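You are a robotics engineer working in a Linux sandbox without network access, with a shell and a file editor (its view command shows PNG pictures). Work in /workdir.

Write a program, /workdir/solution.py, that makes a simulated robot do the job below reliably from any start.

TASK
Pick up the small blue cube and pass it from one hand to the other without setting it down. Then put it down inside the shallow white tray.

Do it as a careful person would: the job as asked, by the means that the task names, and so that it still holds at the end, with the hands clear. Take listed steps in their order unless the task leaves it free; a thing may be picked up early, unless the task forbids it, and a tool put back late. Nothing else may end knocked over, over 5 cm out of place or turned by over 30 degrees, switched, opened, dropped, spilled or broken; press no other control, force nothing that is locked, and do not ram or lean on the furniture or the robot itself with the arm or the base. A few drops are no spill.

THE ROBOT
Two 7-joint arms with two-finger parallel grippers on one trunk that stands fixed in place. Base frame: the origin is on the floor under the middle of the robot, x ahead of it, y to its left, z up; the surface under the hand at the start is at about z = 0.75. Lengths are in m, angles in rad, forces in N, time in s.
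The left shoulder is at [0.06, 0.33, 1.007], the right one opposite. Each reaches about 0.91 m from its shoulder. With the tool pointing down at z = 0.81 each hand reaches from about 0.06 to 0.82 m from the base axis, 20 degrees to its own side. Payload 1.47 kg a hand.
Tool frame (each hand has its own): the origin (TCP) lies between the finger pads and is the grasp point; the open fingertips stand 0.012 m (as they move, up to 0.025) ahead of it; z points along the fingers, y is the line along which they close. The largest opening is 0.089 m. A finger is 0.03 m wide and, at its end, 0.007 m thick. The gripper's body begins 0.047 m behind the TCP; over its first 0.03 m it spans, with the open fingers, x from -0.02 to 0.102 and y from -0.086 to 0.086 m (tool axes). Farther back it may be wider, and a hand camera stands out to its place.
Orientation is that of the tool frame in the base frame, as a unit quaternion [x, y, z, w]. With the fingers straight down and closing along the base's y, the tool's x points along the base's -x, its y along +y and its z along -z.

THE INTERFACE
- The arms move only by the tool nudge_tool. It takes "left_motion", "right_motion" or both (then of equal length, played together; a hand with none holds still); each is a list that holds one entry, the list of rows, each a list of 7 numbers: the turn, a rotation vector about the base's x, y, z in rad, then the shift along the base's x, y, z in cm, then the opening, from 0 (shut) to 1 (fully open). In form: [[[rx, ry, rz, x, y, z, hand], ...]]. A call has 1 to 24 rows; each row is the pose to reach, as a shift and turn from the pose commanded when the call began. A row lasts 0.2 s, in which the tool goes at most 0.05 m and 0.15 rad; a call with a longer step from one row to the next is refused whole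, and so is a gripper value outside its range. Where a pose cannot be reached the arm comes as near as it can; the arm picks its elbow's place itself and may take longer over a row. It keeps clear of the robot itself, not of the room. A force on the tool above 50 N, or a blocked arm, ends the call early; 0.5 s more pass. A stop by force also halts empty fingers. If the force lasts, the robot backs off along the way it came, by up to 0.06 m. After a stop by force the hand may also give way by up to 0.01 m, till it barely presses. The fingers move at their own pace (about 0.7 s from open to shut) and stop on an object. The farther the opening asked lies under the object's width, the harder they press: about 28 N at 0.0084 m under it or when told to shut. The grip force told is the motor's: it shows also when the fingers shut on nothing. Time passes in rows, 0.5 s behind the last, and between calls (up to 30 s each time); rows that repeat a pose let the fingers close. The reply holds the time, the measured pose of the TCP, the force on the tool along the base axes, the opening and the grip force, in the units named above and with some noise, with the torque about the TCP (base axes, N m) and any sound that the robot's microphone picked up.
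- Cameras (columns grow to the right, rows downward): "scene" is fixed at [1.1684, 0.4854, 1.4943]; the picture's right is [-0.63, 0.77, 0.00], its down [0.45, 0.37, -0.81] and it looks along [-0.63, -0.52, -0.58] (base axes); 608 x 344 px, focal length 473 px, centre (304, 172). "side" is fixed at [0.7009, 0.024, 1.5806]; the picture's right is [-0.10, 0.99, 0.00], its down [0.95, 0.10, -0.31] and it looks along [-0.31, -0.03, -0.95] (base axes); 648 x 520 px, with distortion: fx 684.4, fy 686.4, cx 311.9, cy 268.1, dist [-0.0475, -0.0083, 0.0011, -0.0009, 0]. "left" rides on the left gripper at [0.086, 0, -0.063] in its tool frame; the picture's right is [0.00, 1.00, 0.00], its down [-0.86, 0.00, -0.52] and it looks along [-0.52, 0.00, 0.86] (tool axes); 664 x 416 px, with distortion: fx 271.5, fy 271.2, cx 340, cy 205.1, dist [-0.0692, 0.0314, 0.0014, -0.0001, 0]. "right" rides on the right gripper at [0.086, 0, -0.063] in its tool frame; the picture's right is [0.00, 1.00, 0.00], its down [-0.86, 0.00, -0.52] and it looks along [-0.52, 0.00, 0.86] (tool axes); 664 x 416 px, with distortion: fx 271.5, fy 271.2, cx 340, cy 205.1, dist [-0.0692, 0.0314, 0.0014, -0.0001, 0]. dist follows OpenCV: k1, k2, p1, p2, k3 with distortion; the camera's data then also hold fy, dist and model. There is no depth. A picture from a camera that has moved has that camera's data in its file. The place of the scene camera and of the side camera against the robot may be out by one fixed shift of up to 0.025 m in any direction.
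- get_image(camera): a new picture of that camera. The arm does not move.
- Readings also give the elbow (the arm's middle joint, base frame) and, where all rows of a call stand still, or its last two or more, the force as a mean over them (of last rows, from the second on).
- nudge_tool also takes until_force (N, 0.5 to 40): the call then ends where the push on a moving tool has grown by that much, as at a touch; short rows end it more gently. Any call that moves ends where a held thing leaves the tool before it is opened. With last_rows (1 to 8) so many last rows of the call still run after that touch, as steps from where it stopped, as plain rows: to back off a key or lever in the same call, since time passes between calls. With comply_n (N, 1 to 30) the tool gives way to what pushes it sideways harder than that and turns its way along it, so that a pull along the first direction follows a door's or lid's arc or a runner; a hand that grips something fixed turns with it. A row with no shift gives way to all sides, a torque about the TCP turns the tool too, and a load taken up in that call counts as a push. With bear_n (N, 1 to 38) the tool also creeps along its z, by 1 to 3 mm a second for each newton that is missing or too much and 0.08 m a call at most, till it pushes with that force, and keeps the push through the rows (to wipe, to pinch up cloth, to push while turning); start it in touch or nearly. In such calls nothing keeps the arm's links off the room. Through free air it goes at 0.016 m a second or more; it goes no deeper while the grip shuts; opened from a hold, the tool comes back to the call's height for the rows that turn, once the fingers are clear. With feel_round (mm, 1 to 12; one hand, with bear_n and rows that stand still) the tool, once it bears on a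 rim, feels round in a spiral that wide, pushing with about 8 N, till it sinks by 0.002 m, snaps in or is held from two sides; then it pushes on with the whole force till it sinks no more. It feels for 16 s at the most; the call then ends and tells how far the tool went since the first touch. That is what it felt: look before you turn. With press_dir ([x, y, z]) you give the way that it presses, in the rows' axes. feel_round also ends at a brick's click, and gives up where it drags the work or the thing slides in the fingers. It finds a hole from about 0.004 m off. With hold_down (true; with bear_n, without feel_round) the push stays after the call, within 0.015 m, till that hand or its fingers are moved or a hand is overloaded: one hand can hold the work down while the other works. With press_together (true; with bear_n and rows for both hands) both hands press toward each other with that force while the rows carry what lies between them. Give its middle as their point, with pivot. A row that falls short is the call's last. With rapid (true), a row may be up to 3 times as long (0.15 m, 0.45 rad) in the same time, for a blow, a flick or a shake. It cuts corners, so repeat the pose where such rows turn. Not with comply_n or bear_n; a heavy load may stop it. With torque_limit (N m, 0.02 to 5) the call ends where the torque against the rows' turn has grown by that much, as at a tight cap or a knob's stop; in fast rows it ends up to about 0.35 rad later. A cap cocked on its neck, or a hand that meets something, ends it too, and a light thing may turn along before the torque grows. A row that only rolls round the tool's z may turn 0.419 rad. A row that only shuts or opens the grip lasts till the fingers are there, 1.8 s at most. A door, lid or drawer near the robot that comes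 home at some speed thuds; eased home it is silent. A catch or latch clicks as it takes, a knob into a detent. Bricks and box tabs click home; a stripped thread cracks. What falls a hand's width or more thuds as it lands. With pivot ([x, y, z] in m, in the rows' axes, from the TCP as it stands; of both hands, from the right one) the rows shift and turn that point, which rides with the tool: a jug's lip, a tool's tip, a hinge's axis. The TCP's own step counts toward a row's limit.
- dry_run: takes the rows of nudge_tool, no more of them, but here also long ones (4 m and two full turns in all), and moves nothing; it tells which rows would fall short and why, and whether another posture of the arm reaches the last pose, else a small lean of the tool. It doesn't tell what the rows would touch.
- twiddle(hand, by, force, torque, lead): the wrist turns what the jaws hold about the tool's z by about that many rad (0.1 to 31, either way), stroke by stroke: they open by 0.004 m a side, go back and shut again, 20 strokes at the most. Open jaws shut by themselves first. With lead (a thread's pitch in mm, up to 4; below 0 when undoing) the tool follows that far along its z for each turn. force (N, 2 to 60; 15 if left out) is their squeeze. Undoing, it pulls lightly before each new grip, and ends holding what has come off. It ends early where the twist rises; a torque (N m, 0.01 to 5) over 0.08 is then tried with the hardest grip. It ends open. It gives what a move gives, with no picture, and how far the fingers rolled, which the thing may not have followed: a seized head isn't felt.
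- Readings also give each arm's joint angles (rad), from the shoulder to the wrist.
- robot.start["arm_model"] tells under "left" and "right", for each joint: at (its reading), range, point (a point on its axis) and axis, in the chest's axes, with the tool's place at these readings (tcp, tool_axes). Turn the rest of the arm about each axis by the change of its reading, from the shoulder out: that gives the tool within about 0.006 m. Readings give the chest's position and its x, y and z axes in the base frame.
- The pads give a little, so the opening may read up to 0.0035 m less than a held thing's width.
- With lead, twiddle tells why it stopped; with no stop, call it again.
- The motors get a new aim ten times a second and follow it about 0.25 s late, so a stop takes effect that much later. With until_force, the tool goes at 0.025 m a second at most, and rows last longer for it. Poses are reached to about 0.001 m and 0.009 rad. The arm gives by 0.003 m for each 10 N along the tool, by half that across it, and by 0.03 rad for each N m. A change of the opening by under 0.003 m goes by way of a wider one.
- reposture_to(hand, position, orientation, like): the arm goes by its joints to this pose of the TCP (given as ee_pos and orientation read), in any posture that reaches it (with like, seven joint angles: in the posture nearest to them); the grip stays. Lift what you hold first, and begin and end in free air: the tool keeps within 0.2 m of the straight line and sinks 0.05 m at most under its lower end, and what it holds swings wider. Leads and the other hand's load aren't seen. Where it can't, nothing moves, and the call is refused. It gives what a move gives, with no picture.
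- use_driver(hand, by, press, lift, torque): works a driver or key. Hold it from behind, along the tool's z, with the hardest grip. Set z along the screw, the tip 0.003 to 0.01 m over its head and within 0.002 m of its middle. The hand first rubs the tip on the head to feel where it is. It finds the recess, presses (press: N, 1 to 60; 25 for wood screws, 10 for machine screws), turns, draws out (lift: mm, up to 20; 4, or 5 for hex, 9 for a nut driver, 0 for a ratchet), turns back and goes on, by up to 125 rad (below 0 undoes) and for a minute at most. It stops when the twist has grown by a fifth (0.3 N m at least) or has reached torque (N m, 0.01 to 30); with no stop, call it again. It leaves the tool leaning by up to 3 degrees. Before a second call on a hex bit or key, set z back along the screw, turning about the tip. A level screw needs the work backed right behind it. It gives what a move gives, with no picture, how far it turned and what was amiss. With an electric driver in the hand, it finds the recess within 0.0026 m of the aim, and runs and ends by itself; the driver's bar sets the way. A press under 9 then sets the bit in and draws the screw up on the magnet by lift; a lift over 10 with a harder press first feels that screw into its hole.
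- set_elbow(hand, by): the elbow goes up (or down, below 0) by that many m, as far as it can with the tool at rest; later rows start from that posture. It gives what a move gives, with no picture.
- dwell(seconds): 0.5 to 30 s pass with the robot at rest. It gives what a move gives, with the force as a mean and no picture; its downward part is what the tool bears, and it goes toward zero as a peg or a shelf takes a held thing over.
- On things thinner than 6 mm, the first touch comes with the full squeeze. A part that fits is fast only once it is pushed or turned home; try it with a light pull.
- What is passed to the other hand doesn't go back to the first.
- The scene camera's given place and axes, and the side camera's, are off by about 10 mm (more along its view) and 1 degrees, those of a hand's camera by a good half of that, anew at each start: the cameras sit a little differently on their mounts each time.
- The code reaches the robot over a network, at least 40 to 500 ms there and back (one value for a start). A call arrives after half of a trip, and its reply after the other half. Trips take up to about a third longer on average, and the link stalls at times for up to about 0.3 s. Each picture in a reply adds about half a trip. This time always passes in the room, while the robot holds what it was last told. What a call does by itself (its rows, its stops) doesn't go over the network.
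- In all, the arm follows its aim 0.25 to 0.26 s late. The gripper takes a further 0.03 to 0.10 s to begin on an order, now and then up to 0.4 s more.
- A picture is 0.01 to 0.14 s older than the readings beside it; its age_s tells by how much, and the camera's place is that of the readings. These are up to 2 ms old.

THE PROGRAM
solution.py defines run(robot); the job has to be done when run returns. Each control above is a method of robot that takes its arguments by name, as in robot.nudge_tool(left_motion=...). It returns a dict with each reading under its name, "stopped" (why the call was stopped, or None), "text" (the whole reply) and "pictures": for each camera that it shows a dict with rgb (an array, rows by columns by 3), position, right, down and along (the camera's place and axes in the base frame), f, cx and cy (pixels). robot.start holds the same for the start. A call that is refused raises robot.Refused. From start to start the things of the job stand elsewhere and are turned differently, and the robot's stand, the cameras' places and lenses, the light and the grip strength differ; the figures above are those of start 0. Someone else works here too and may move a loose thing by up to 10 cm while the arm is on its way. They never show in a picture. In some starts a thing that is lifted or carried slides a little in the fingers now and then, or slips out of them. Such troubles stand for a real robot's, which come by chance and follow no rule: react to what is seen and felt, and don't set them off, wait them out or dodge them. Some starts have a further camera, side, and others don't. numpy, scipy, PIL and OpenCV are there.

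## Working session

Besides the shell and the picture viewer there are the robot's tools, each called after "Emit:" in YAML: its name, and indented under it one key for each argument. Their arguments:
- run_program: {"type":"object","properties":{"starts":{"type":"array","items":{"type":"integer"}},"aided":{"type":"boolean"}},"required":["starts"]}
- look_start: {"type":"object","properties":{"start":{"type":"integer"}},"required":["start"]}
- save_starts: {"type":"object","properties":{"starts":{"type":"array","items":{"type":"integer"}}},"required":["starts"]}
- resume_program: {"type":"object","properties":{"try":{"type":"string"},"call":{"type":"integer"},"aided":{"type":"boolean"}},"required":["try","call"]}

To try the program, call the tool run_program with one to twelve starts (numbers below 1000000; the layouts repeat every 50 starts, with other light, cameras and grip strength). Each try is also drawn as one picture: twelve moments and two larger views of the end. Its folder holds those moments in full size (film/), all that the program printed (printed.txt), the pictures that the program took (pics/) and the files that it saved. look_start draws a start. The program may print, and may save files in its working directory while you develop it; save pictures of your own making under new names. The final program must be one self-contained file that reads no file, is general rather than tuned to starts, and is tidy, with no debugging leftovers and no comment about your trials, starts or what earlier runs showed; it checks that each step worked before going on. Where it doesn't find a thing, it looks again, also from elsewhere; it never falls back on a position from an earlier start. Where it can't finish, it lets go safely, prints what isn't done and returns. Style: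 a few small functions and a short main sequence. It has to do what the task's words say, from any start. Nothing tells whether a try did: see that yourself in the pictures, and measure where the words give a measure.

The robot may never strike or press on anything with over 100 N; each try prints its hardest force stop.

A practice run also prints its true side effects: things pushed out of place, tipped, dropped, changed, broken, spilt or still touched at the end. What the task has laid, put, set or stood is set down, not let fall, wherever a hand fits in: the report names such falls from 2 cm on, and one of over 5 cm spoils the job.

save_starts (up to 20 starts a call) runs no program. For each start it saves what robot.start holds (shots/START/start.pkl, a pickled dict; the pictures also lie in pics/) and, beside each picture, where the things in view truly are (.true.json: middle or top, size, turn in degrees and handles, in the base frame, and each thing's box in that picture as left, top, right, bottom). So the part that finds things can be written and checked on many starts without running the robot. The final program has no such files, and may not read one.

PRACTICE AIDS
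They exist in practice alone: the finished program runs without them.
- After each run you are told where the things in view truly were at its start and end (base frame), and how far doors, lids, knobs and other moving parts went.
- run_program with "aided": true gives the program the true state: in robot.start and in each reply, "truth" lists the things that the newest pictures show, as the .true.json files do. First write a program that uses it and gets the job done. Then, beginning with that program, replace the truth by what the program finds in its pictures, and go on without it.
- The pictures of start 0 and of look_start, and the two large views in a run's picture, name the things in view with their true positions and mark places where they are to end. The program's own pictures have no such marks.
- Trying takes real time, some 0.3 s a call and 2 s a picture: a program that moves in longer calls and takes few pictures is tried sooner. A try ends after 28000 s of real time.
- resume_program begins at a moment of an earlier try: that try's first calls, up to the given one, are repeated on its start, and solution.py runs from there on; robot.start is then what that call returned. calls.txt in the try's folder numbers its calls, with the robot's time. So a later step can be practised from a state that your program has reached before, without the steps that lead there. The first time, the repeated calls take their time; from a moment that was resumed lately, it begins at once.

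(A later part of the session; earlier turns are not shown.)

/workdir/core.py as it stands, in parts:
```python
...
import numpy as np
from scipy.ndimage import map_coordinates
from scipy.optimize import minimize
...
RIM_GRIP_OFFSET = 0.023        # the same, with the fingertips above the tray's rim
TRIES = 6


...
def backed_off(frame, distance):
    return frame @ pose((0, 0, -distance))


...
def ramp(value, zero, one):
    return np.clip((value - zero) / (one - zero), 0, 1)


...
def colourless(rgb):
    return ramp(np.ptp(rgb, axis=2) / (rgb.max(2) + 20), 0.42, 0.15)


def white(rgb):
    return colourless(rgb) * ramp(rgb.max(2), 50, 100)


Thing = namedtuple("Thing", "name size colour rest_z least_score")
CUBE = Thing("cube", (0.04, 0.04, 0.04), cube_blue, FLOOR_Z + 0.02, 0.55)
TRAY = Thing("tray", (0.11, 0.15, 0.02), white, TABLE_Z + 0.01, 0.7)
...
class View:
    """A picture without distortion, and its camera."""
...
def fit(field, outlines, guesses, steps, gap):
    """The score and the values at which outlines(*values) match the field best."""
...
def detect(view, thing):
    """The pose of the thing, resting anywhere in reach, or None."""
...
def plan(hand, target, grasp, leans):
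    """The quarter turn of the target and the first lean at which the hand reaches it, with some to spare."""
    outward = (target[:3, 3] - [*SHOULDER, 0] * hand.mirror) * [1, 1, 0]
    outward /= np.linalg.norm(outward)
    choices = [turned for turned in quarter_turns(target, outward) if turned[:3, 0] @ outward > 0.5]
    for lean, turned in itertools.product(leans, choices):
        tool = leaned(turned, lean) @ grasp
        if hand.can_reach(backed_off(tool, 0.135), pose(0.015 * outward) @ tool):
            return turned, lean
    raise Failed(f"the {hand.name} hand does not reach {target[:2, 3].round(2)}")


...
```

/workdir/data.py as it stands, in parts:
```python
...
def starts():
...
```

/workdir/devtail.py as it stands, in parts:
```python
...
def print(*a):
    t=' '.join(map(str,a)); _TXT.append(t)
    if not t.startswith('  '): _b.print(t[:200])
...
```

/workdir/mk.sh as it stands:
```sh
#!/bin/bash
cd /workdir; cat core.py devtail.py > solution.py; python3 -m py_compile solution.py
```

```bash
cd /workdir && cat > evalw.py <<'EOF'
import pickle,glob,sys,cv2,numpy as np
import core as C, data
from multiprocessing import Pool
from scipy.ndimage import binary_fill_holes
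def base(rgb): return C.colourless(rgb)*C.ramp(rgb.max(2),50,100)
def close(k): return lambda rgb: cv2.morphologyEx(base(rgb),cv2.MORPH_CLOSE,np.ones((k,k)))
def fill(rgb):
    f=base(rgb); return np.maximum(f, cv2.erode(np.uint8(binary_fill_holes(f>0.5)),np.ones((3,3))))
def low(rgb): return C.colourless(rgb)*C.ramp(rgb.max(2),35,70)
def nearwhite(k):
    return lambda rgb: C.colourless(rgb)*C.ramp(cv2.morphologyEx(rgb.max(2),cv2.MORPH_CLOSE,np.ones((k,k))),50,100)
V=dict(base=base,c11=close(11),c17=close(17),fill=fill,low=low,n17=nearwhite(17),cur=C.white)
def items():
    for d in sorted(glob.glob('runs/*')):
        try: L=pickle.load(open(d+'/log.pkl','rb'))
        except Exception: continue
        for i,e in enumerate([e for e in L if e['kind']=='pic']):
            fs=[f for f in e.get('fits',[]) if f[0]=='tray']
            if fs and 'tray' in e['truth'] and len(fs[0][2])==6 and np.ndim(fs[0][1])==2:
                yield (d[5:],i,e['cam']),e['pic'],fs[0][5],e['truth']['tray']['centre']
    for s,d,cube,tray,boxes in data.starts():
        for cam,p in d['pictures'].items():
            if tray is not None: yield (f's{s}',0,cam),p,np.array(p['position']),tray
def one(a):
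    key,pic,pos,true=a
    v=C.View(pic); v.position=pos; out={}
    for n in NAMES:
        rec=[]; ft=C.fit_thing
        def spy(*k):
            r=ft(*k); rec.append(r); return r
        C.fit_thing=spy
        C.detect(v,C.TRAY._replace(colour=V[n])); C.fit_thing=ft
        out[n]=[(s,np.linalg.norm(m[:2,3]-true[:2])) for s,m in rec]
    return key,out
NAMES=sys.argv[1:]
if __name__=='__main__':
    R=Pool(2).map(one,list(items()))
    for n in NAMES:
        for grp in ('hand','start-hand','side','scene'):
            rs=[(k,o[n]) for k,o in R if (k[2] if k[2] in('side','scene') else 'start-hand' if k[0][0]=='s' else 'hand')==grp]
            lim=0.007 if grp=='hand' else 0.05
            tr=np.array([max([s for s,e in o if e<lim],default=0) for k,o in rs]); fa=np.array([max([s for s,e in o if e>=lim],default=0) for k,o in rs])
            print(n,grp,len(rs),'true pct',np.percentile(tr,[0,5,10,25,50]).round(2),'found',(tr>0.7).sum(),'false top',np.sort(fa)[::-1][:4].round(2))
    pickle.dump(R,open('/tmp/R.pkl','wb'))
EOF
time python3 evalw.py base c11 c17 fill low n17
```

```text
base hand 50 true pct [0.   0.   0.51 0.77 0.85] found 39 false top [0.64 0.56 0.51 0.51]
base start-hand 70 true pct [0.   0.   0.64 0.87 0.94] found 62 false top [0.51 0.51 0.5  0.5 ]
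base side 44 true pct [0.   0.33 0.69 0.84 0.88] found 39 false top [0.61 0.58 0.56 0.53]
base scene 37 true pct [0.   0.6  0.66 0.76 0.83] found 32 false top [0.55 0.5  0.47 0.42]
c11 hand 50 true pct [0.   0.48 0.54 0.78 0.89] found 42 false top [0.66 0.45 0.44 0.44]
c11 start-hand 70 true pct [0.   0.   0.62 0.89 0.95] found 61 false top [0.5  0.49 0.49 0.47]
c11 side 44 true pct [0.   0.   0.   0.88 0.96] found 36 false top [0.61 0.57 0.54 0.53]
c11 scene 37 true pct [0.   0.7  0.74 0.84 0.92] found 35 false top [0.57 0.5  0.42 0.41]
c17 hand 50 true pct [0.   0.48 0.53 0.78 0.87] found 41 false top [0.66 0.58 0.45 0.44]
c17 start-hand 70 true pct [0.   0.   0.62 0.88 0.93] found 61 false top [0.47 0.45 0.43 0.43]
c17 side 44 true pct [0.   0.   0.   0.87 0.96] found 36 false top [0.6  0.55 0.46 0.46]
c17 scene 37 true pct [0.   0.69 0.73 0.83 0.9 ] found 34 false top [0.58 0.48 0.42 0.41]
fill hand 50 true pct [0.   0.22 0.58 0.82 0.93] found 42 false top [0.68 0.51 0.5  0.49]
fill start-hand 70 true pct [0.   0.   0.67 0.9  0.97] found 62 false top [0.52 0.52 0.51 0.5 ]
fill side 44 true pct [0.   0.67 0.79 0.9  0.98] found 40 false top [0.61 0.59 0.57 0.56]
fill scene 37 true pct [0.   0.77 0.78 0.88 0.95] found 36 false top [0.57 0.52 0.49 0.49]
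low hand 50 true pct [0.   0.51 0.59 0.8  0.9 ] found 42 false top [0.66 0.5  0.48 0.47]
low start-hand 70 true pct [0.   0.   0.54 0.89 0.96] found 61 false top [0.51 0.49 0.48 0.48]
low side 44 true pct [0.   0.   0.36 0.87 0.95] found 38 false top [0.56 0.52 0.5  0.48]
low scene 37 true pct [0.   0.64 0.7  0.85 0.9 ] found 33 false top [0.5  0.5  0.45 0.44]
n17 hand 50 true pct [0.   0.52 0.61 0.8  0.9 ] found 42 false top [0.45 0.44 0.44 0.43]
n17 start-hand 70 true pct [0.   0.   0.64 0.89 0.96] found 62 false top [0.52 0.5  0.49 0.48]
n17 side 44 true pct [0.   0.   0.36 0.88 0.97] found 38 false top [0.6  0.55 0.54 0.48]
n17 scene 37 true pct [0.   0.68 0.74 0.87 0.95] found 34 false top [0.56 0.49 0.44 0.39]
real	6m20.702s
user	12m6.692s
sys	0m1.615s
```

```bash
cd /workdir && python3 - <<'EOF'
import pickle,numpy as np
R=pickle.load(open('/tmp/R.pkl','rb'))
for k,o in R:
    grp=k[2] if k[2] in('side','scene') else 'start-hand' if k[0][0]=='s' else 'hand'
    lim=0.007 if grp=='hand' else 0.05
    t={n:max([s for s,e in o[n] if e<lim],default=0) for n in o}
    if min(t['fill'],t['n17'])<0.75: print(k,{n:round(float(v),2) for n,v in t.items()}, [(round(float(s),2),round(float(e),3)) for s,e in o['fill']])
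EOF
```

```text
('005_start1', 2, 'right') {'base': 0.0, 'c11': 0.0, 'c17': 0.0, 'fill': 0.0, 'low': 0.0, 'n17': 0.67} [(0.68, 0.008), (0.21, 0.206), (0.19, 0.695), (0.13, 0.407)]
('005_start10', 2, 'right') {'base': 0.56, 'c11': 0.54, 'c17': 0.53, 'fill': 0.59, 'low': 0.59, 'n17': 0.59} [(0.59, 0.002), (0.22, 0.245), (0.31, 0.527), (0.3, 0.713)]
('005_start20', 2, 'right') {'base': 0.61, 'c11': 0.55, 'c17': 0.53, 'fill': 0.62, 'low': 0.61, 'n17': 0.61} [(0.62, 0.005), (0.2, 0.281), (0.26, 0.664), (0.32, 0.402), (0.29, 0.512)]
('005_start3', 2, 'right') {'base': 0.48, 'c11': 0.5, 'c17': 0.5, 'fill': 0.5, 'low': 0.5, 'n17': 0.51} [(0.5, 0.004), (0.23, 0.675)]
('005_start3', 13, 'right') {'base': 0.72, 'c11': 0.7, 'c17': 0.7, 'fill': 0.75, 'low': 0.71, 'n17': 0.71} [(0.75, 0.0), (0.38, 0.279), (0.34, 0.571), (0.51, 0.62)]
('005_start32', 2, 'right') {'base': 0.52, 'c11': 0.52, 'c17': 0.52, 'fill': 0.51, 'low': 0.52, 'n17': 0.54} [(0.51, 0.005), (0.24, 0.698)]
('005_start32', 10, 'right') {'base': 0.76, 'c11': 0.76, 'c17': 0.74, 'fill': 0.78, 'low': 0.75, 'n17': 0.74} [(0.78, 0.002), (0.39, 0.285)]
('006_start14', 2, 'right') {'base': 0.63, 'c11': 0.65, 'c17': 0.65, 'fill': 0.66, 'low': 0.65, 'n17': 0.66} [(0.66, 0.002), (0.31, 0.378), (0.15, 0.388), (0.35, 0.647)]
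('006_start8', 2, 'right') {'base': 0.51, 'c11': 0.0, 'c17': 0.0, 'fill': 0.0, 'low': 0.57, 'n17': 0.0} [(0.44, 0.022), (0.24, 0.676), (0.12, 0.394)]
('006_start8', 11, 'side') {'base': 0.0, 'c11': 0.0, 'c17': 0.0, 'fill': 0.0, 'low': 0.0, 'n17': 0.0} [(0.35, 0.535), (0.35, 0.303)]
('006_start8', 15, 'side') {'base': 0.65, 'c11': 0.0, 'c17': 0.0, 'fill': 0.68, 'low': 0.0, 'n17': 0.0} [(0.68, 0.018), (0.35, 0.534), (0.33, 0.286)]
('006_start8', 17, 'right') {'base': 0.0, 'c11': 0.46, 'c17': 0.46, 'fill': 0.0, 'low': 0.45, 'n17': 0.46} [(0.39, 0.349)]
('s5', 0, 'side') {'base': 0.0, 'c11': 0.0, 'c17': 0.0, 'fill': 0.0, 'low': 0.0, 'n17': 0.0} [(0.35, 0.695), (0.49, 0.553)]
('s6', 0, 'side') {'base': 0.3, 'c11': 0.31, 'c17': 0.33, 'fill': 0.67, 'low': 0.3, 'n17': 0.3} [(0.31, 0.256), (0.28, 0.269), (0.67, 0.023), (0.44, 0.468), (0.2, 0.378)]
('s10', 0, 'left') {'base': 0.0, 'c11': 0.0, 'c17': 0.0, 'fill': 0.0, 'low': 0.0, 'n17': 0.0} [(0.27, 0.74), (0.39, 0.629)]
('s12', 0, 'right') {'base': 0.72, 'c11': 0.74, 'c17': 0.76, 'fill': 0.83, 'low': 0.73, 'n17': 0.73} [(0.83, 0.002)]
('s15', 0, 'left') {'base': 0.0, 'c11': 0.0, 'c17': 0.0, 'fill': 0.0, 'low': 0.0, 'n17': 0.0} [(0.27, 1.311), (0.29, 0.502)]
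('s16', 0, 'scene') {'base': 0.0, 'c11': 0.0, 'c17': 0.0, 'fill': 0.0, 'low': 0.0, 'n17': 0.0} [(0.23, 0.417)]
('s18', 0, 'left') {'base': 0.61, 'c11': 0.61, 'c17': 0.58, 'fill': 0.63, 'low': 0.61, 'n17': 0.61} [(0.63, 0.007), (0.17, 0.777)]
('s18', 0, 'side') {'base': 0.88, 'c11': 0.0, 'c17': 0.0, 'fill': 0.9, 'low': 0.0, 'n17': 0.0} [(0.9, 0.021), (0.27, 0.441)]
('s20', 0, 'left') {'base': 0.64, 'c11': 0.63, 'c17': 0.62, 'fill': 0.67, 'low': 0.64, 'n17': 0.64} [(0.67, 0.008), (0.44, 0.804)]
('s24', 0, 'left') {'base': 0.0, 'c11': 0.0, 'c17': 0.0, 'fill': 0.0, 'low': 0.0, 'n17': 0.0} [(0.04, 0.912), (0.31, 0.615)]
('s25', 0, 'left') {'base': 0.0, 'c11': 0.0, 'c17': 0.0, 'fill': 0.0, 'low': 0.0, 'n17': 0.0} [(0.28, 1.306)]
('s26', 0, 'scene') {'base': 0.72, 'c11': 0.76, 'c17': 0.76, 'fill': 0.87, 'low': 0.71, 'n17': 0.71} [(0.33, 0.785), (0.87, 0.022)]
('s26', 0, 'side') {'base': 0.51, 'c11': 0.57, 'c17': 0.58, 'fill': 0.75, 'low': 0.5, 'n17': 0.52} [(0.22, 0.897), (0.1, 0.806), (0.45, 0.865), (0.3, 0.716), (0.75, 0.026), (0.37, 0.455)]
('s27', 0, 'left') {'base': 0.71, 'c11': 0.7, 'c17': 0.7, 'fill': 0.73, 'low': 0.71, 'n17': 0.72} [(0.07, 0.361), (0.73, 0.008), (0.46, 0.798)]
('s31', 0, 'scene') {'base': 0.67, 'c11': 0.7, 'c17': 0.7, 'fill': 0.79, 'low': 0.68, 'n17': 0.69} [(0.41, 1.064), (0.2, 0.345), (0.47, 0.765), (0.79, 0.011), (0.32, 0.696)]
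('s32', 0, 'left') {'base': 0.0, 'c11': 0.0, 'c17': 0.0, 'fill': 0.0, 'low': 0.0, 'n17': 0.0} [(0.42, 0.804), (0.21, 0.658)]
('s34', 0, 'scene') {'base': 0.66, 'c11': 0.69, 'c17': 0.68, 'fill': 0.76, 'low': 0.65, 'n17': 0.64} [(0.21, 1.487), (0.76, 0.012)]
('s34', 0, 'left') {'base': 0.0, 'c11': 0.0, 'c17': 0.0, 'fill': 0.0, 'low': 0.0, 'n17': 0.0} [(0.34, 1.276), (0.4, 0.571), (0.29, 0.772)]
```

```bash
cd /workdir && python3 - <<'EOF'
import re
s=open('core.py').read()
s=s.replace('''def white(rgb):
    return colourless(rgb) * ramp(rgb.max(2), 50, 100)
''','''def white(rgb):
    """What a white rim encloses counts as white too: shaded walls, or the cube."""
    field = colourless(rgb) * ramp(rgb.max(2), 50, 100)
    return np.maximum(field, binary_erosion(binary_fill_holes(field > 0.5)))
''')
s=s.replace("from scipy.ndimage import map_coordinates","from scipy.ndimage import binary_erosion, binary_fill_holes, map_coordinates")
open('core.py','w').write(s)
EOF
python3 showfit.py runs/005_start3 10 13; cp view/fit.png view/a.png; python3 showfit.py runs/005_start32 10 11;  python3 -c "
import cv2,numpy as np
a=cv2.imread('view/a.png');b=cv2.imread('view/fit.png');w=min(a.shape[1],b.shape[1]);cv2.imwrite('view/fit.png',np.vstack([a[:,:w],b[:,:w]]))"
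```

```text
(no output)
```

View /workdir/view/fit.png

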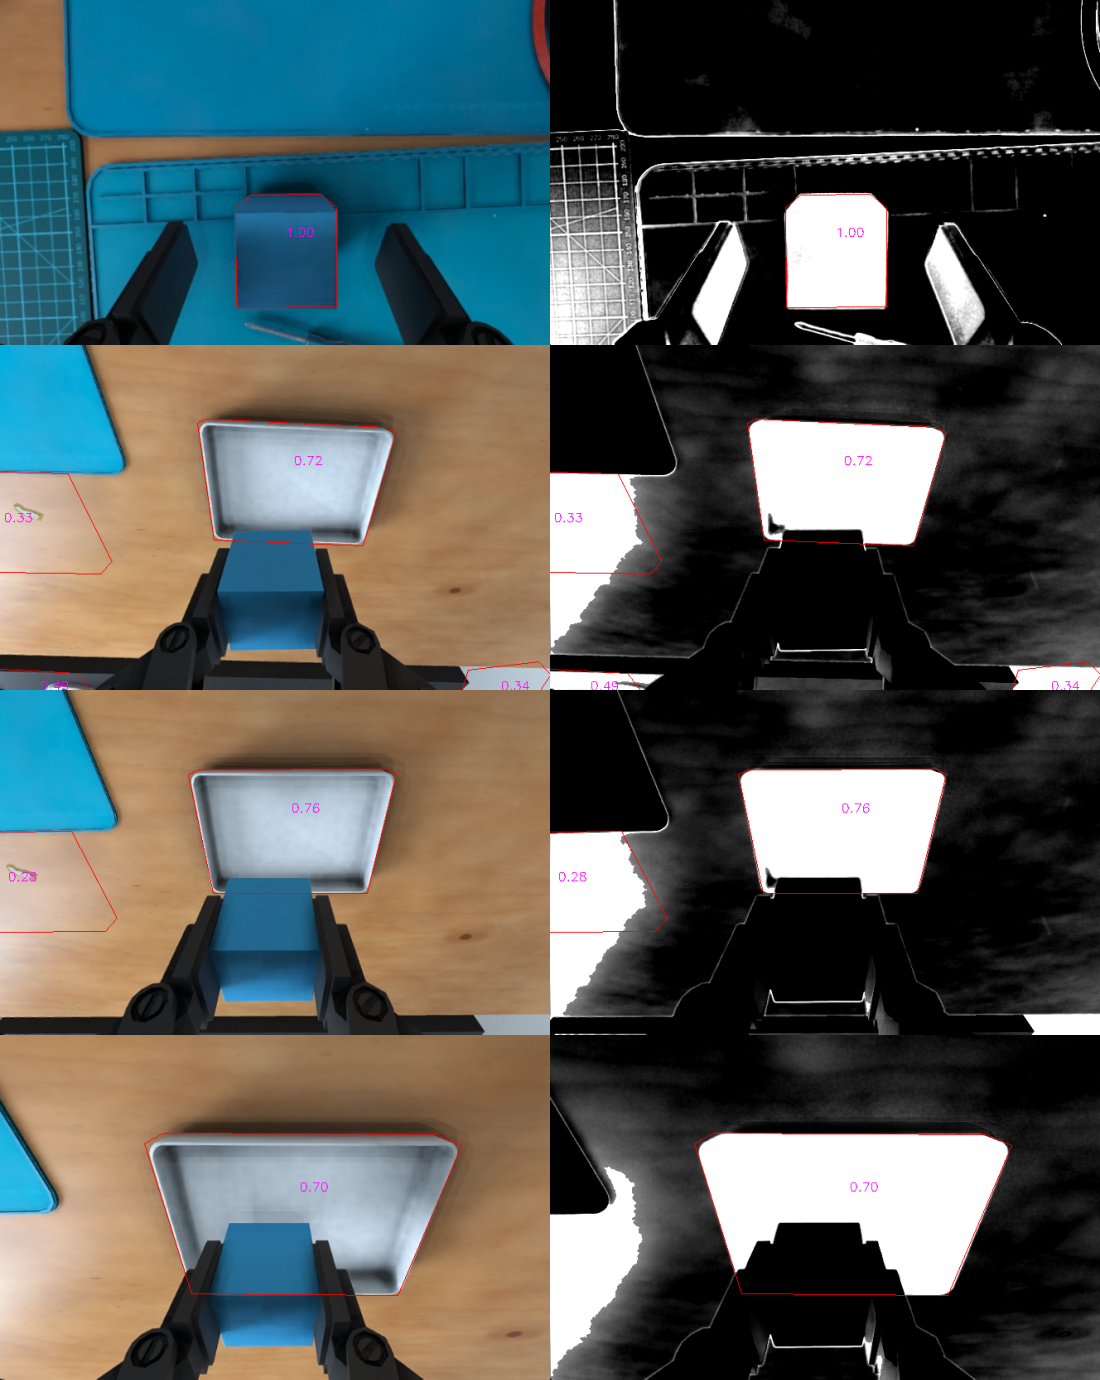

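```bash
cd /workdir && python3 - <<'EOF'
s=open('core.py').read()
s=s.replace("np.maximum(field, binary_erosion(binary_fill_holes(field > 0.5)))","np.maximum(field, binary_fill_holes(field > 0.8))")
s=s.replace("binary_erosion, ","")
s=s.replace("backed_off(tool, 0.135)","backed_off(tool, HOVER)")
s=s.replace("TRIES = 6\n","HOVER = 0.165                  # from this far back the held cube does not hide the tray\nTRIES = 6\n")
open('core.py','w').write(s)
EOF
./mk.sh; time python3 evalw.py cur
```

```text
cur hand 50 true pct [0.   0.51 0.57 0.79 0.92] found 42 false top [0.68 0.51 0.51 0.49]
cur start-hand 70 true pct [0.   0.   0.67 0.9  0.97] found 62 false top [0.52 0.51 0.51 0.51]
cur side 44 true pct [0.   0.67 0.79 0.91 0.97] found 40 false top [0.61 0.58 0.57 0.57]
cur scene 37 true pct [0.   0.72 0.76 0.85 0.94] found 35 false top [0.56 0.48 0.48 0.46]
real	1m2.360s
user	1m58.595s
sys	0m1.125s
```

Emit:
run_program:
  starts: [12,13,15,16,17,18,19,21]
  aided: true

```text
start 12: the program ran to its end; ended at 58 s after 41 calls; force stops 0; side effects: none; picture: runs/007_start12/film.png
truly, at the start (base frame, m): small blue cube middle [0.584, 0.221, 0.772], turned -87.0 degrees; cube tray top [0.57, -0.09, 0.752], turned -94.0 degrees; cube tray middle [0.57, -0.09, 0.76], turned -90.0 degrees; mini screwdriver middle [0.661, 0.231, 0.756], turned -106.0 degrees; near silicone mat middle [0.668, 0.213, 0.752], turned -88.0 degrees; white ribbon connector middle [0.596, 0.433, 0.753], turned -85.0 degrees; four-way jumper plug middle [0.745, 0.03, 0.751], turned -121.0 degrees
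truly, at the end (base frame, m): small blue cube middle [0.573, -0.091, 0.774], turned 0.0 degrees; cube tray top [0.57, -0.09, 0.752], turned -94.0 degrees; cube tray middle [0.57, -0.09, 0.76], turned -90.0 degrees; mini screwdriver middle [0.661, 0.231, 0.756], turned -106.0 degrees; near silicone mat middle [0.668, 0.213, 0.752], turned -88.0 degrees; four-way jumper plug middle [0.745, 0.03, 0.751], turned -121.0 degrees; jumper pin middle [0.773, 0.011, 0.751], turned -86.0 degrees; jumper pin middle [0.766, 0.026, 0.751], turned -101.0 degrees; purple ribbon connector middle [0.666, 0.493, 0.753], turned -8.0 degrees; rainbow jumper ribbon middle [0.696, 0.516, 0.778]; green craft mat middle [0.672, 0.514, 0.751], turned -89.0 degrees; violet jumper ribbon middle [0.694, 0.544, 0.784]; rainbow ribbon connector middle [0.728, 0.501, 0.753], turned 138.0 degrees; violet ribbon connector middle [0.768, 0.472, 0.754], turned -65.0 degrees; white jumper wire middle [0.821, 0.079, 0.753]; spare ribbon cable middle [0.815, 0.088, 0.753]
truly, parts that move: parts scale tare button slides from 0 (shut) to 2 (open) mm: -0 at the start, -0 to -0 on the way, -0 at the end; coarse current knob turns from 0 (shut) to 270 (open) degrees: 27 at the start, 27 to 27 on the way, 27 at the end
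Done: the cube was passed and stands in the tray.
cpu 5.6

start 13: the program ran to its end; ended at 65 s after 46 calls; force stops 0; side effects: none; picture: runs/007_start13/film.png
truly, at the start (base frame, m): small blue cube middle [0.775, 0.087, 0.772], turned 107.0 degrees; cube tray top [0.67, -0.14, 0.752], turned -94.0 degrees; cube tray middle [0.67, -0.14, 0.76], turned -90.0 degrees; mini screwdriver middle [0.761, 0.181, 0.756], turned -106.0 degrees; white ribbon connector middle [0.696, 0.383, 0.753], turned -85.0 degrees; near silicone mat middle [0.768, 0.163, 0.752], turned -88.0 degrees
truly, at the end (base frame, m): small blue cube middle [0.674, -0.137, 0.774], turned -180.0 degrees; cube tray top [0.67, -0.14, 0.752], turned -94.0 degrees; cube tray middle [0.67, -0.14, 0.76], turned -90.0 degrees; white ribbon connector middle [0.696, 0.383, 0.753], turned -85.0 degrees; four-way jumper plug middle [0.845, -0.02, 0.751], turned -121.0 degrees; white jumper ribbon middle [0.698, 0.458, 0.771]; jumper pin middle [0.873, -0.039, 0.751], turned -86.0 degrees; jumper pin middle [0.866, -0.024, 0.751], turned -101.0 degrees; purple jumper ribbon middle [0.726, 0.472, 0.774]; purple ribbon connector middle [0.766, 0.443, 0.753], turned -8.0 degrees; wired breadboard middle [0.741, 0.488, 0.756], turned -89.0 degrees; short capacitor middle [0.742, 0.502, 0.768], turned -89.0 degrees; medium capacitor middle [0.752, 0.51, 0.769], turned -89.0 degrees; green craft mat middle [0.772, 0.464, 0.751], turned -89.0 degrees; mini screwdriver middle [0.761, 0.181, 0.756], turned -106.0 degrees; white jumper wire middle [0.921, 0.029, 0.753]
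truly, parts that move: parts scale tare button slides from 0 (shut) to 2 (open) mm: -0 at the start, -0 to -0 on the way, -0 at the end
Done: the cube was passed and stands in the tray.
cpu 5.6

start 15: the program ran to its end; ended at 77 s after 42 calls; force stops 0; side effects: none; picture: runs/007_start15/film.png
truly, at the start (base frame, m): small blue cube middle [0.712, 0.286, 0.772], turned 6.0 degrees; cube tray top [0.62, -0.14, 0.752], turned -94.0 degrees; cube tray middle [0.62, -0.14, 0.76], turned -90.0 degrees; four-way jumper plug middle [0.795, -0.02, 0.751], turned -121.0 degrees; jumper pin middle [0.823, -0.039, 0.751], turned -86.0 degrees; mini screwdriver middle [0.711, 0.181, 0.756], turned -106.0 degrees; near silicone mat middle [0.718, 0.163, 0.752], turned -88.0 degrees
truly, at the end (base frame, m): small blue cube middle [0.616, -0.14, 0.774], turned -90.0 degrees; cube tray top [0.62, -0.14, 0.752], turned -94.0 degrees; cube tray middle [0.62, -0.14, 0.76], turned -90.0 degrees; white ribbon connector middle [0.646, 0.383, 0.753], turned -85.0 degrees; white jumper ribbon middle [0.648, 0.458, 0.771]; purple jumper ribbon middle [0.676, 0.472, 0.774]; four-way jumper plug middle [0.795, -0.02, 0.751], turned -121.0 degrees; jumper pin middle [0.823, -0.039, 0.751], turned -86.0 degrees; purple ribbon connector middle [0.716, 0.443, 0.753], turned -8.0 degrees; wired breadboard middle [0.691, 0.488, 0.756], turned -89.0 degrees; short capacitor middle [0.692, 0.502, 0.768], turned -89.0 degrees; green craft mat middle [0.722, 0.464, 0.751], turned -89.0 degrees; rainbow jumper ribbon middle [0.746, 0.466, 0.778]; medium capacitor middle [0.702, 0.51, 0.769], turned -89.0 degrees; mini screwdriver middle [0.711, 0.181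, 0.756], turned -106.0 degrees; navy jumper ribbon middle [0.73, 0.509, 0.792]
Done: the cube was passed and stands in the tray.
cpu 5.3

start 16: the program ran to its end; ended at 76 s after 41 calls; force stops 0; side effects: none; picture: runs/007_start16/film.png
truly, at the start (base frame, m): small blue cube middle [0.649, 0.262, 0.772], turned -157.0 degrees; cube tray top [0.62, -0.14, 0.752], turned -94.0 degrees; cube tray middle [0.62, -0.14, 0.76], turned -90.0 degrees; four-way jumper plug middle [0.795, -0.02, 0.751], turned -121.0 degrees; white ribbon connector middle [0.646, 0.384, 0.753], turned -85.0 degrees; mini screwdriver middle [0.71, 0.181, 0.756], turned -106.0 degrees; jumper pin middle [0.816, -0.024, 0.751], turned -101.0 degrees; jumper pin middle [0.823, -0.039, 0.751], turned -86.0 degrees; white jumper ribbon middle [0.648, 0.459, 0.771]; near silicone mat middle [0.718, 0.163, 0.752], turned -88.0 degrees
truly, at the end (base frame, m): small blue cube middle [0.614, -0.141, 0.774], turned 90.0 degrees; cube tray top [0.62, -0.14, 0.752], turned -94.0 degrees; cube tray middle [0.62, -0.14, 0.76], turned -90.0 degrees; white ribbon connector middle [0.646, 0.384, 0.753], turned -85.0 degrees; white jumper ribbon middle [0.648, 0.459, 0.771]; purple jumper ribbon middle [0.676, 0.472, 0.774]; four-way jumper plug middle [0.795, -0.02, 0.751], turned -121.0 degrees; jumper pin middle [0.823, -0.039, 0.751], turned -86.0 degrees; jumper pin middle [0.816, -0.024, 0.751], turned -101.0 degrees; navy ribbon plug middle [0.653, 0.511, 0.768], turned -89.0 degrees; purple ribbon connector middle [0.716, 0.443, 0.753], turned -8.0 degrees; wired breadboard middle [0.691, 0.488, 0.756], turned -89.0 degrees; short capacitor middle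 [0.692, 0.503, 0.768], turned -89.0 degrees; purple ribbon plug middle [0.685, 0.511, 0.768], turned -89.0 degrees; green craft mat middle [0.722, 0.464, 0.751], turned -89.0 degrees; rainbow jumper ribbon middle [0.746, 0.467, 0.778]
Done: the cube was passed and stands in the tray.
cpu 6.2

start 17: the program ran to its end; ended at 66 s after 37 calls; force stops 0; side effects: none; picture: runs/007_start17/film.png
truly, at the start (base frame, m): small blue cube middle [0.669, 0.273, 0.772], turned -178.0 degrees; cube tray top [0.62, -0.14, 0.752], turned -94.0 degrees; white ribbon connector middle [0.646, 0.383, 0.753], turned -85.0 degrees; white jumper ribbon middle [0.648, 0.458, 0.771]; cube tray middle [0.62, -0.14, 0.76], turned -90.0 degrees; purple jumper ribbon middle [0.676, 0.472, 0.774]; mini screwdriver middle [0.711, 0.181, 0.756], turned -106.0 degrees; navy ribbon plug middle [0.653, 0.511, 0.768], turned -89.0 degrees; near silicone mat middle [0.718, 0.163, 0.752], turned -88.0 degrees; violet ribbon plug middle [0.66, 0.506, 0.768], turned -89.0 degrees; white ribbon plug middle [0.671, 0.509, 0.768], turned -89.0 degrees; purple ribbon connector middle [0.716, 0.443, 0.753], turned -8.0 degrees; wired breadboard middle [0.691, 0.488, 0.756], turned -89.0 degrees; short capacitor middle [0.692, 0.502, 0.768], turned -89.0 degrees; green craft mat middle [0.722, 0.464, 0.751], turned -89.0 degrees; medium capacitor middle [0.702, 0.51, 0.769], turned -89.0 degrees
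truly, at the end (base frame, m): small blue cube middle [0.621, -0.135, 0.774], turned 89.0 degrees; cube tray top [0.62, -0.14, 0.752], turned -94.0 degrees; cube tray middle [0.62, -0.14, 0.76], turned -90.0 degrees; white ribbon connector middle [0.646, 0.383, 0.753], turned -85.0 degrees; white jumper ribbon middle [0.648, 0.458, 0.771]; four-way jumper plug middle [0.795, -0.02, 0.751], turned -121.0 degrees; purple jumper ribbon middle [0.676, 0.472, 0.774]; jumper pin middle [0.823, -0.039, 0.751], turned -86.0 degrees; violet ribbon plug middle [0.66, 0.506, 0.768], turned -89.0 degrees; navy ribbon plug middle [0.653, 0.511, 0.768], turned -89.0 degrees; purple ribbon connector middle [0.716, 0.443, 0.753], turned -8.0 degrees; wired breadboard middle [0.691, 0.488, 0.756], turned -89.0 degrees; short capacitor middle [0.692, 0.502, 0.768], turned -89.0 degrees; mini screwdriver middle [0.711, 0.181, 0.756], turned -106.0 degrees; green craft mat middle [0.722, 0.464, 0.751], turned -89.0 degrees; rainbow jumper ribbon middle [0.746, 0.466, 0.778]
truly, parts that move: parts scale tare button slides from 0 (shut) to 2 (open) mm: -0 at the start, -0 to -0 on the way, -0 at the end
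Done: the cube was passed and stands in the tray.
cpu 4.8

start 18: the program ran to its end; ended at 67 s after 41 calls; force stops 0; side effects: none; picture: runs/007_start18/film.png
truly, at the start (base frame, m): small blue cube middle [0.663, 0.114, 0.772], turned 17.0 degrees; cube tray top [0.57, -0.09, 0.752], turned -94.0 degrees; cube tray middle [0.57, -0.09, 0.76], turned -90.0 degrees; mini screwdriver middle [0.661, 0.231, 0.756], turned -106.0 degrees; near silicone mat middle [0.668, 0.213, 0.752], turned -88.0 degrees; white ribbon connector middle [0.596, 0.433, 0.753], turned -85.0 degrees; small cube middle [0.78, -0.325, 0.77], turned -82.0 degrees; white jumper ribbon middle [0.598, 0.508, 0.771]; purple jumper ribbon middle [0.626, 0.522, 0.774]; small cube middle [0.795, -0.395, 0.77], turned -104.0 degrees; four-way jumper plug middle [0.745, 0.03, 0.751], turned -121.0 degrees; purple ribbon connector middle [0.666, 0.493, 0.753], turned -8.0 degrees; rainbow jumper ribbon middle [0.696, 0.516, 0.778]; violet ribbon plug middle [0.61, 0.556, 0.768], turned -89.0 degrees; green craft mat middle [0.672, 0.514, 0.751], turned -89.0 degrees; navy ribbon plug middle [0.603, 0.561, 0.768], turned -89.0 degrees
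truly, at the end (base frame, m): small blue cube middle [0.572, -0.09, 0.774], turned -90.0 degrees; cube tray top [0.57, -0.09, 0.752], turned -94.0 degrees; cube tray middle [0.57, -0.09, 0.76], turned -90.0 degrees; mini screwdriver middle [0.661, 0.231, 0.756], turned -106.0 degrees; near silicone mat middle [0.668, 0.213, 0.752], turned -88.0 degrees; four-way jumper plug middle [0.745, 0.03, 0.751], turned -121.0 degrees; purple jumper ribbon middle [0.626, 0.522, 0.774]; jumper pin middle [0.773, 0.011, 0.751], turned -86.0 degrees; jumper pin middle [0.766, 0.026, 0.751], turned -101.0 degrees; purple ribbon connector middle [0.666, 0.493, 0.753], turned -8.0 degrees; rainbow jumper ribbon middle [0.696, 0.516, 0.778]; green craft mat middle [0.672, 0.514, 0.751], turned -89.0 degrees; wired breadboard middle [0.641, 0.538, 0.756], turned -89.0 degrees; short capacitor middle [0.642, 0.552, 0.768], turned -89.0 degrees; violet jumper ribbon middle [0.694, 0.544, 0.784]; navy jumper ribbon middle [0.68, 0.559, 0.792]
truly, parts that move: parts scale tare button slides from 0 (shut) to 2 (open) mm: -0 at the start, -0 to -0 on the way, -0 at the end
Done: the cube was passed and stands in the tray.
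cpu 6.7

start 19: the program ran to its end; ended at 67 s after 46 calls; force stops 0; side effects: none; picture: runs/007_start19/film.png
truly, at the start (base frame, m): small blue cube middle [0.718, 0.141, 0.772], turned 126.0 degrees; cube tray top [0.67, -0.09, 0.752], turned -94.0 degrees; mini screwdriver middle [0.761, 0.231, 0.756], turned -106.0 degrees; near silicone mat middle [0.768, 0.213, 0.752], turned -88.0 degrees; white ribbon connector middle [0.696, 0.433, 0.753], turned -85.0 degrees; white jumper ribbon middle [0.698, 0.508, 0.771]; cube tray middle [0.67, -0.09, 0.76], turned -90.0 degrees; purple jumper ribbon middle [0.726, 0.522, 0.774]; purple ribbon connector middle [0.766, 0.493, 0.753], turned -8.0 degrees; four-way jumper plug middle [0.845, 0.03, 0.751], turned -121.0 degrees; violet ribbon plug middle [0.71, 0.556, 0.768], turned -89.0 degrees; navy ribbon plug middle [0.703, 0.561, 0.768], turned -89.0 degrees; wired breadboard middle [0.741, 0.538, 0.756], turned -89.0 degrees; green craft mat middle [0.772, 0.514, 0.751], turned -89.0 degrees; rainbow jumper ribbon middle [0.796, 0.516, 0.778]; white ribbon plug middle [0.721, 0.559, 0.768], turned -89.0 degrees
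truly, at the end (base frame, m): small blue cube middle [0.667, -0.09, 0.774], turned 90.0 degrees; cube tray top [0.67, -0.09, 0.752], turned -94.0 degrees; cube tray middle [0.67, -0.09, 0.76], turned -90.0 degrees; four-way jumper plug middle [0.845, 0.03, 0.751], turned -121.0 degrees; white ribbon connector middle [0.696, 0.433, 0.753], turned -85.0 degrees; white jumper ribbon middle [0.698, 0.508, 0.771]; mini screwdriver middle [0.761, 0.231, 0.756], turned -106.0 degrees; purple jumper ribbon middle [0.726, 0.522, 0.774]; near silicone mat middle [0.768, 0.213, 0.752], turned -88.0 degrees; purple ribbon connector middle [0.766, 0.493, 0.753], turned -8.0 degrees; white jumper wire middle [0.921, 0.079, 0.753]; spare ribbon cable middle [0.915, 0.088, 0.753]; black jumper wire middle [0.923, 0.08, 0.753]; small cube middle [0.88, -0.325, 0.77], turned -82.0 degrees; wired breadboard middle [0.741, 0.538, 0.756], turned -89.0 degrees; short capacitor middle [0.742, 0.552, 0.768], turned -89.0 degrees
truly, parts that move: parts scale tare button slides from 0 (shut) to 2 (open) mm: -0 at the start, -0 to -0 on the way, -0 at the end
Done: the cube was passed and stands in the tray.
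cpu 5.8

start 21: the program ran to its end; ended at 64 s after 37 calls; force stops 0; side effects: none; picture: runs/007_start21/film.png
truly, at the start (base frame, m): small blue cube middle [0.606, 0.279, 0.772], turned 71.0 degrees; cube tray top [0.57, -0.14, 0.752], turned -94.0 degrees; cube tray middle [0.57, -0.14, 0.76], turned -90.0 degrees; four-way jumper plug middle [0.745, -0.02, 0.751], turned -121.0 degrees; jumper pin middle [0.773, -0.039, 0.751], turned -86.0 degrees; jumper pin middle [0.766, -0.024, 0.751], turned -101.0 degrees; small cube middle [0.78, -0.375, 0.77], turned -82.0 degrees; white ribbon connector middle [0.596, 0.383, 0.753], turned -85.0 degrees; mini screwdriver middle [0.661, 0.181, 0.756], turned -106.0 degrees; small cube middle [0.795, -0.445, 0.77], turned -104.0 degrees; white jumper ribbon middle [0.598, 0.458, 0.771]; white jumper wire middle [0.821, 0.029, 0.753]; spare ribbon cable middle [0.815, 0.038, 0.753]; black jumper wire middle [0.823, 0.03, 0.753]; near silicone mat middle [0.668, 0.163, 0.752], turned -88.0 degrees; small cube middle [0.86, -0.39, 0.77], turned -59.0 degrees
truly, at the end (base frame, m): small blue cube middle [0.562, -0.139, 0.774], turned -179.0 degrees; cube tray top [0.57, -0.14, 0.752], turned -94.0 degrees; cube tray middle [0.57, -0.14, 0.76], turned -90.0 degrees; white ribbon connector middle [0.596, 0.383, 0.753], turned -85.0 degrees; white jumper ribbon middle [0.598, 0.458, 0.771]; purple jumper ribbon middle [0.626, 0.472, 0.774]; purple ribbon connector middle [0.666, 0.443, 0.753], turned -8.0 degrees; wired breadboard middle [0.641, 0.488, 0.756], turned -89.0 degrees; rainbow jumper ribbon middle [0.696, 0.466, 0.778]; short capacitor middle [0.642, 0.502, 0.768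], turned -89.0 degrees; green craft mat middle [0.672, 0.464, 0.751], turned -89.0 degrees; four-way jumper plug middle [0.745, -0.02, 0.751], turned -121.0 degrees; navy jumper ribbon middle [0.68, 0.509, 0.792]; medium capacitor middle [0.652, 0.51, 0.769], turned -89.0 degrees; violet jumper ribbon middle [0.693, 0.494, 0.784]; mini screwdriver middle [0.661, 0.181, 0.756], turned -106.0 degrees
Done: the cube was passed and stands in the tray.
cpu 4.7
```

```bash
cd /workdir && cat runs/007_start21/trace.txt | cut -c1-170; grep -h "track\|calib" runs/007_*/trace.txt | awk '{print $1,$2,$(NF-2),$NF}' | grep track | sort | awk '{a[$2" "$3]=a[$2" "$3]" "$4} END{for(k in a)print k,a[k]}'; grep -h "fit tray.*right" runs/007_*/trace.txt | awk '{printf $NF" "}'
```

```text
   t3.7 repos r [0.5403, -0.3302, 0.9402] w0.0888 F[0.4, -1.1, 1.0] q[-0.0, -0.1, 0.0, 2.3, 0.0, 0.7, -0.0] 
   calib right [-0.6 -4.9 -1.7]
   t8.3 repos l [0.5403, 0.33, 0.9397] w0.0889 F[0.0, -0.1, -0.6] q[0.0, -0.1, -0.0, 2.3, -0.0, 0.7, 0.0] 
   calib left [-5.2  4.5 13.1]
   fit tray [ 0.5684 -0.1398  0.76  ] h0 ERR [-1.6  0.2  8. ] 4 tilt None right score 0.84
   fit cube [0.6062 0.2793 0.772 ] h-109 ERR [0.2 0.3 0. ] -0 tilt 0 left score 0.99
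   fit cube [0.6063 0.2792 0.772 ] h-109 ERR [0.3 0.2 0. ] -0 tilt 0 left score 0.99
   t13.0 nudge l [0.562, 0.2944, 0.856] w0.0889 F[0.2, 0.3, -0.1] q[0.1, 0.1, 0.1, 2.5, 0.9, 0.1, -1.1] 
   fit cube [0.6059 0.2796 0.772 ] h-110 ERR [-0.1  0.6  0. ] -1 tilt 0 left score 0.96
   t17.9 nudge l [0.5986, 0.2823, 0.7807] w0.0889 F[0.3, -0.2, -0.3] q[-0.2, 0.4, 0.4, 2.2, 1.2, -0.1, -1.5] 
   track cube [0.6057 0.279  0.772 ] h-19 ERR [-0.3 -0.   0. ] 0 tilt 0 left score 0.95
   t20.8 nudge l [0.5983, 0.2828, 0.7814] w0.0399 F[0.7, -0.7, -0.3] q[-0.2, 0.4, 0.4, 2.2, 1.2, -0.1, -1.5] 
   t22.3 nudge l [0.5784, 0.2902, 0.8634] w0.0399 F[-0.3, 0.2, -0.5] q[0.1, 0.1, 0.1, 2.4, 0.8, 0.2, -1.0] 
   t24.3 nudge l [0.5619, 0.1588, 0.9229] w0.0399 F[-0.7, 1.3, -0.6] q[0.4, 0.2, -0.1, 1.9, 0.0, 1.0, 0.3] 
   t27.9 nudge l [0.4945, 0.0313, 0.9181] w0.0399 F[0.5, -0.1, -0.8] q[0.2, 0.3, 0.0, 2.4, 2.0, 1.4, -1.2] 
   t31.8 nudge r [0.459, -0.1253, 0.9175] w0.0888 F[0.0, -0.1, 0.9] q[0.5, 0.3, -0.6, 2.6, 1.8, 1.6, -2.8] 
   t33.2 nudge r [0.4831, -0.0459, 0.9196] w0.0888 F[-0.3, -0.4, 0.6] q[0.6, 0.3, -0.4, 2.5, 2.0, 1.5, -2.7] 
   track cube [0.5019 0.0145 0.9181] h72 ERR [ 1.9 -1.5  0.1] 6 tilt 90 right score 0.76
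   t36.5 nudge r [0.4986, -0.0004, 0.9168] w0.0888 F[0.0, 0.2, 0.1] q[0.7, 0.3, -0.4, 2.4, 2.2, 1.4, -2.7] 
   track cube [0.5012 0.0156 0.9181] h75 ERR [ 1.2 -0.4  0.1] 9 tilt 90 right score 0.75
   t38.1 nudge r [0.4971, 0.0016, 0.9186] w0.0888 F[0.3, -0.7, 0.0] q[0.6, 0.4, -0.4, 2.4, 2.1, 1.4, -2.7] 
   t39.9 nudge r [0.4969, 0.0018, 0.9187] w0.04 F[-1.1, 0.8, 0.4] q[0.6, 0.4, -0.4, 2.4, 2.1, 1.4, -2.7] 
   t41.4 nudge l [0.4942, 0.031, 0.9181] w0.089 F[0.0, 0.4, 0.1] q[0.2, 0.3, 0.0, 2.4, 2.0, 1.4, -1.2] 
   t43.2 nudge l [0.4721, 0.1084, 0.919] w0.089 F[0.6, 0.1, 0.2] q[0.1, 0.3, -0.1, 2.5, 1.8, 1.5, -1.2] 
   t46.7 nudge l [0.5421, 0.3307, 0.9386] w0.089 F[0.7, -0.2, -0.4] q[-0.0, -0.1, 0.0, 2.3, 0.0, 0.7, -0.0] 
   t51.3 nudge r [0.5691, -0.1405, 0.9512] w0.0399 F[-0.6, 0.1, 0.5] q[0.8, 0.3, -0.5, 1.8, 0.1, 1.1, 0.3] 
   fit tray [ 0.5682 -0.1405  0.76  ] h1 ERR [-1.8 -0.5  8. ] 5 tilt None right score 0.99
   t54.4 nudge r [0.5709, -0.1406, 0.8213] w0.0399 F[0.0, 0.0, -0.1] q[0.7, 0.5, -0.4, 1.9, 0.2, 0.8, 0.2] 
   track tray [ 0.5688 -0.1402  0.76  ] h0 ERR [-1.2 -0.2  8. ] 4 tilt None right score 0.78
   t58.8 nudge r [0.5693, -0.1394, 0.7964] w0.0399 F[-1.0, 0.2, -0.4] q[0.7, 0.5, -0.4, 1.9, 0.3, 0.8, 0.2] stopped in row 15 (right hand): the force on the tool changed 
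   t60.2 nudge r [0.5694, -0.1394, 0.7964] w0.0621 F[-0.3, 0.6, -0.3] q[0.7, 0.5, -0.4, 1.9, 0.3, 0.8, 0.2] 
   t61.8 nudge r [0.5661, -0.1382, 0.906] w0.0621 F[-1.0, 0.6, -0.6] q[0.7, 0.3, -0.4, 1.8, 0.2, 1.0, 0.2] 
   t63.0 nudge r [0.5663, -0.138, 0.9062] w0.0887 F[0.4, -0.1, 0.1] q[0.7, 0.3, -0.4, 1.8, 0.2, 1.0, 0.2] 
   fit cube [ 0.5603 -0.1397  0.772 ] h1 ERR [-1.7 -0.7 -2. ] -0 tilt 180 right score 1.00
   fit tray [ 0.5689 -0.1409  0.76  ] h-180 ERR [-1.1 -0.9  8. ] 4 tilt None right score 0.99
Done: the cube was passed and stands in the tray.
cpu 4.7
tray right  0.64 0.70 0.74 0.76 0.77 0.78 0.78 0.79
cube right  0.70 0.72 0.73 0.73 0.73 0.73 0.73 0.74 0.74 0.75 0.75 0.75 0.76 0.77 0.80 0.83
cube left  0.95 0.97 0.98 0.98 0.99 1.00 1.00 1.00
0.78 0.79 0.84 0.55 1.00 1.00 0.99 0.93 1.00 0.99 0.93 0.94 0.95 0.92 0.53 0.99 0.52 0.99 0.57 0.93 0.93 0.95 1.00 1.00 1.00 0.63 0.84 0.99 0.99 
```

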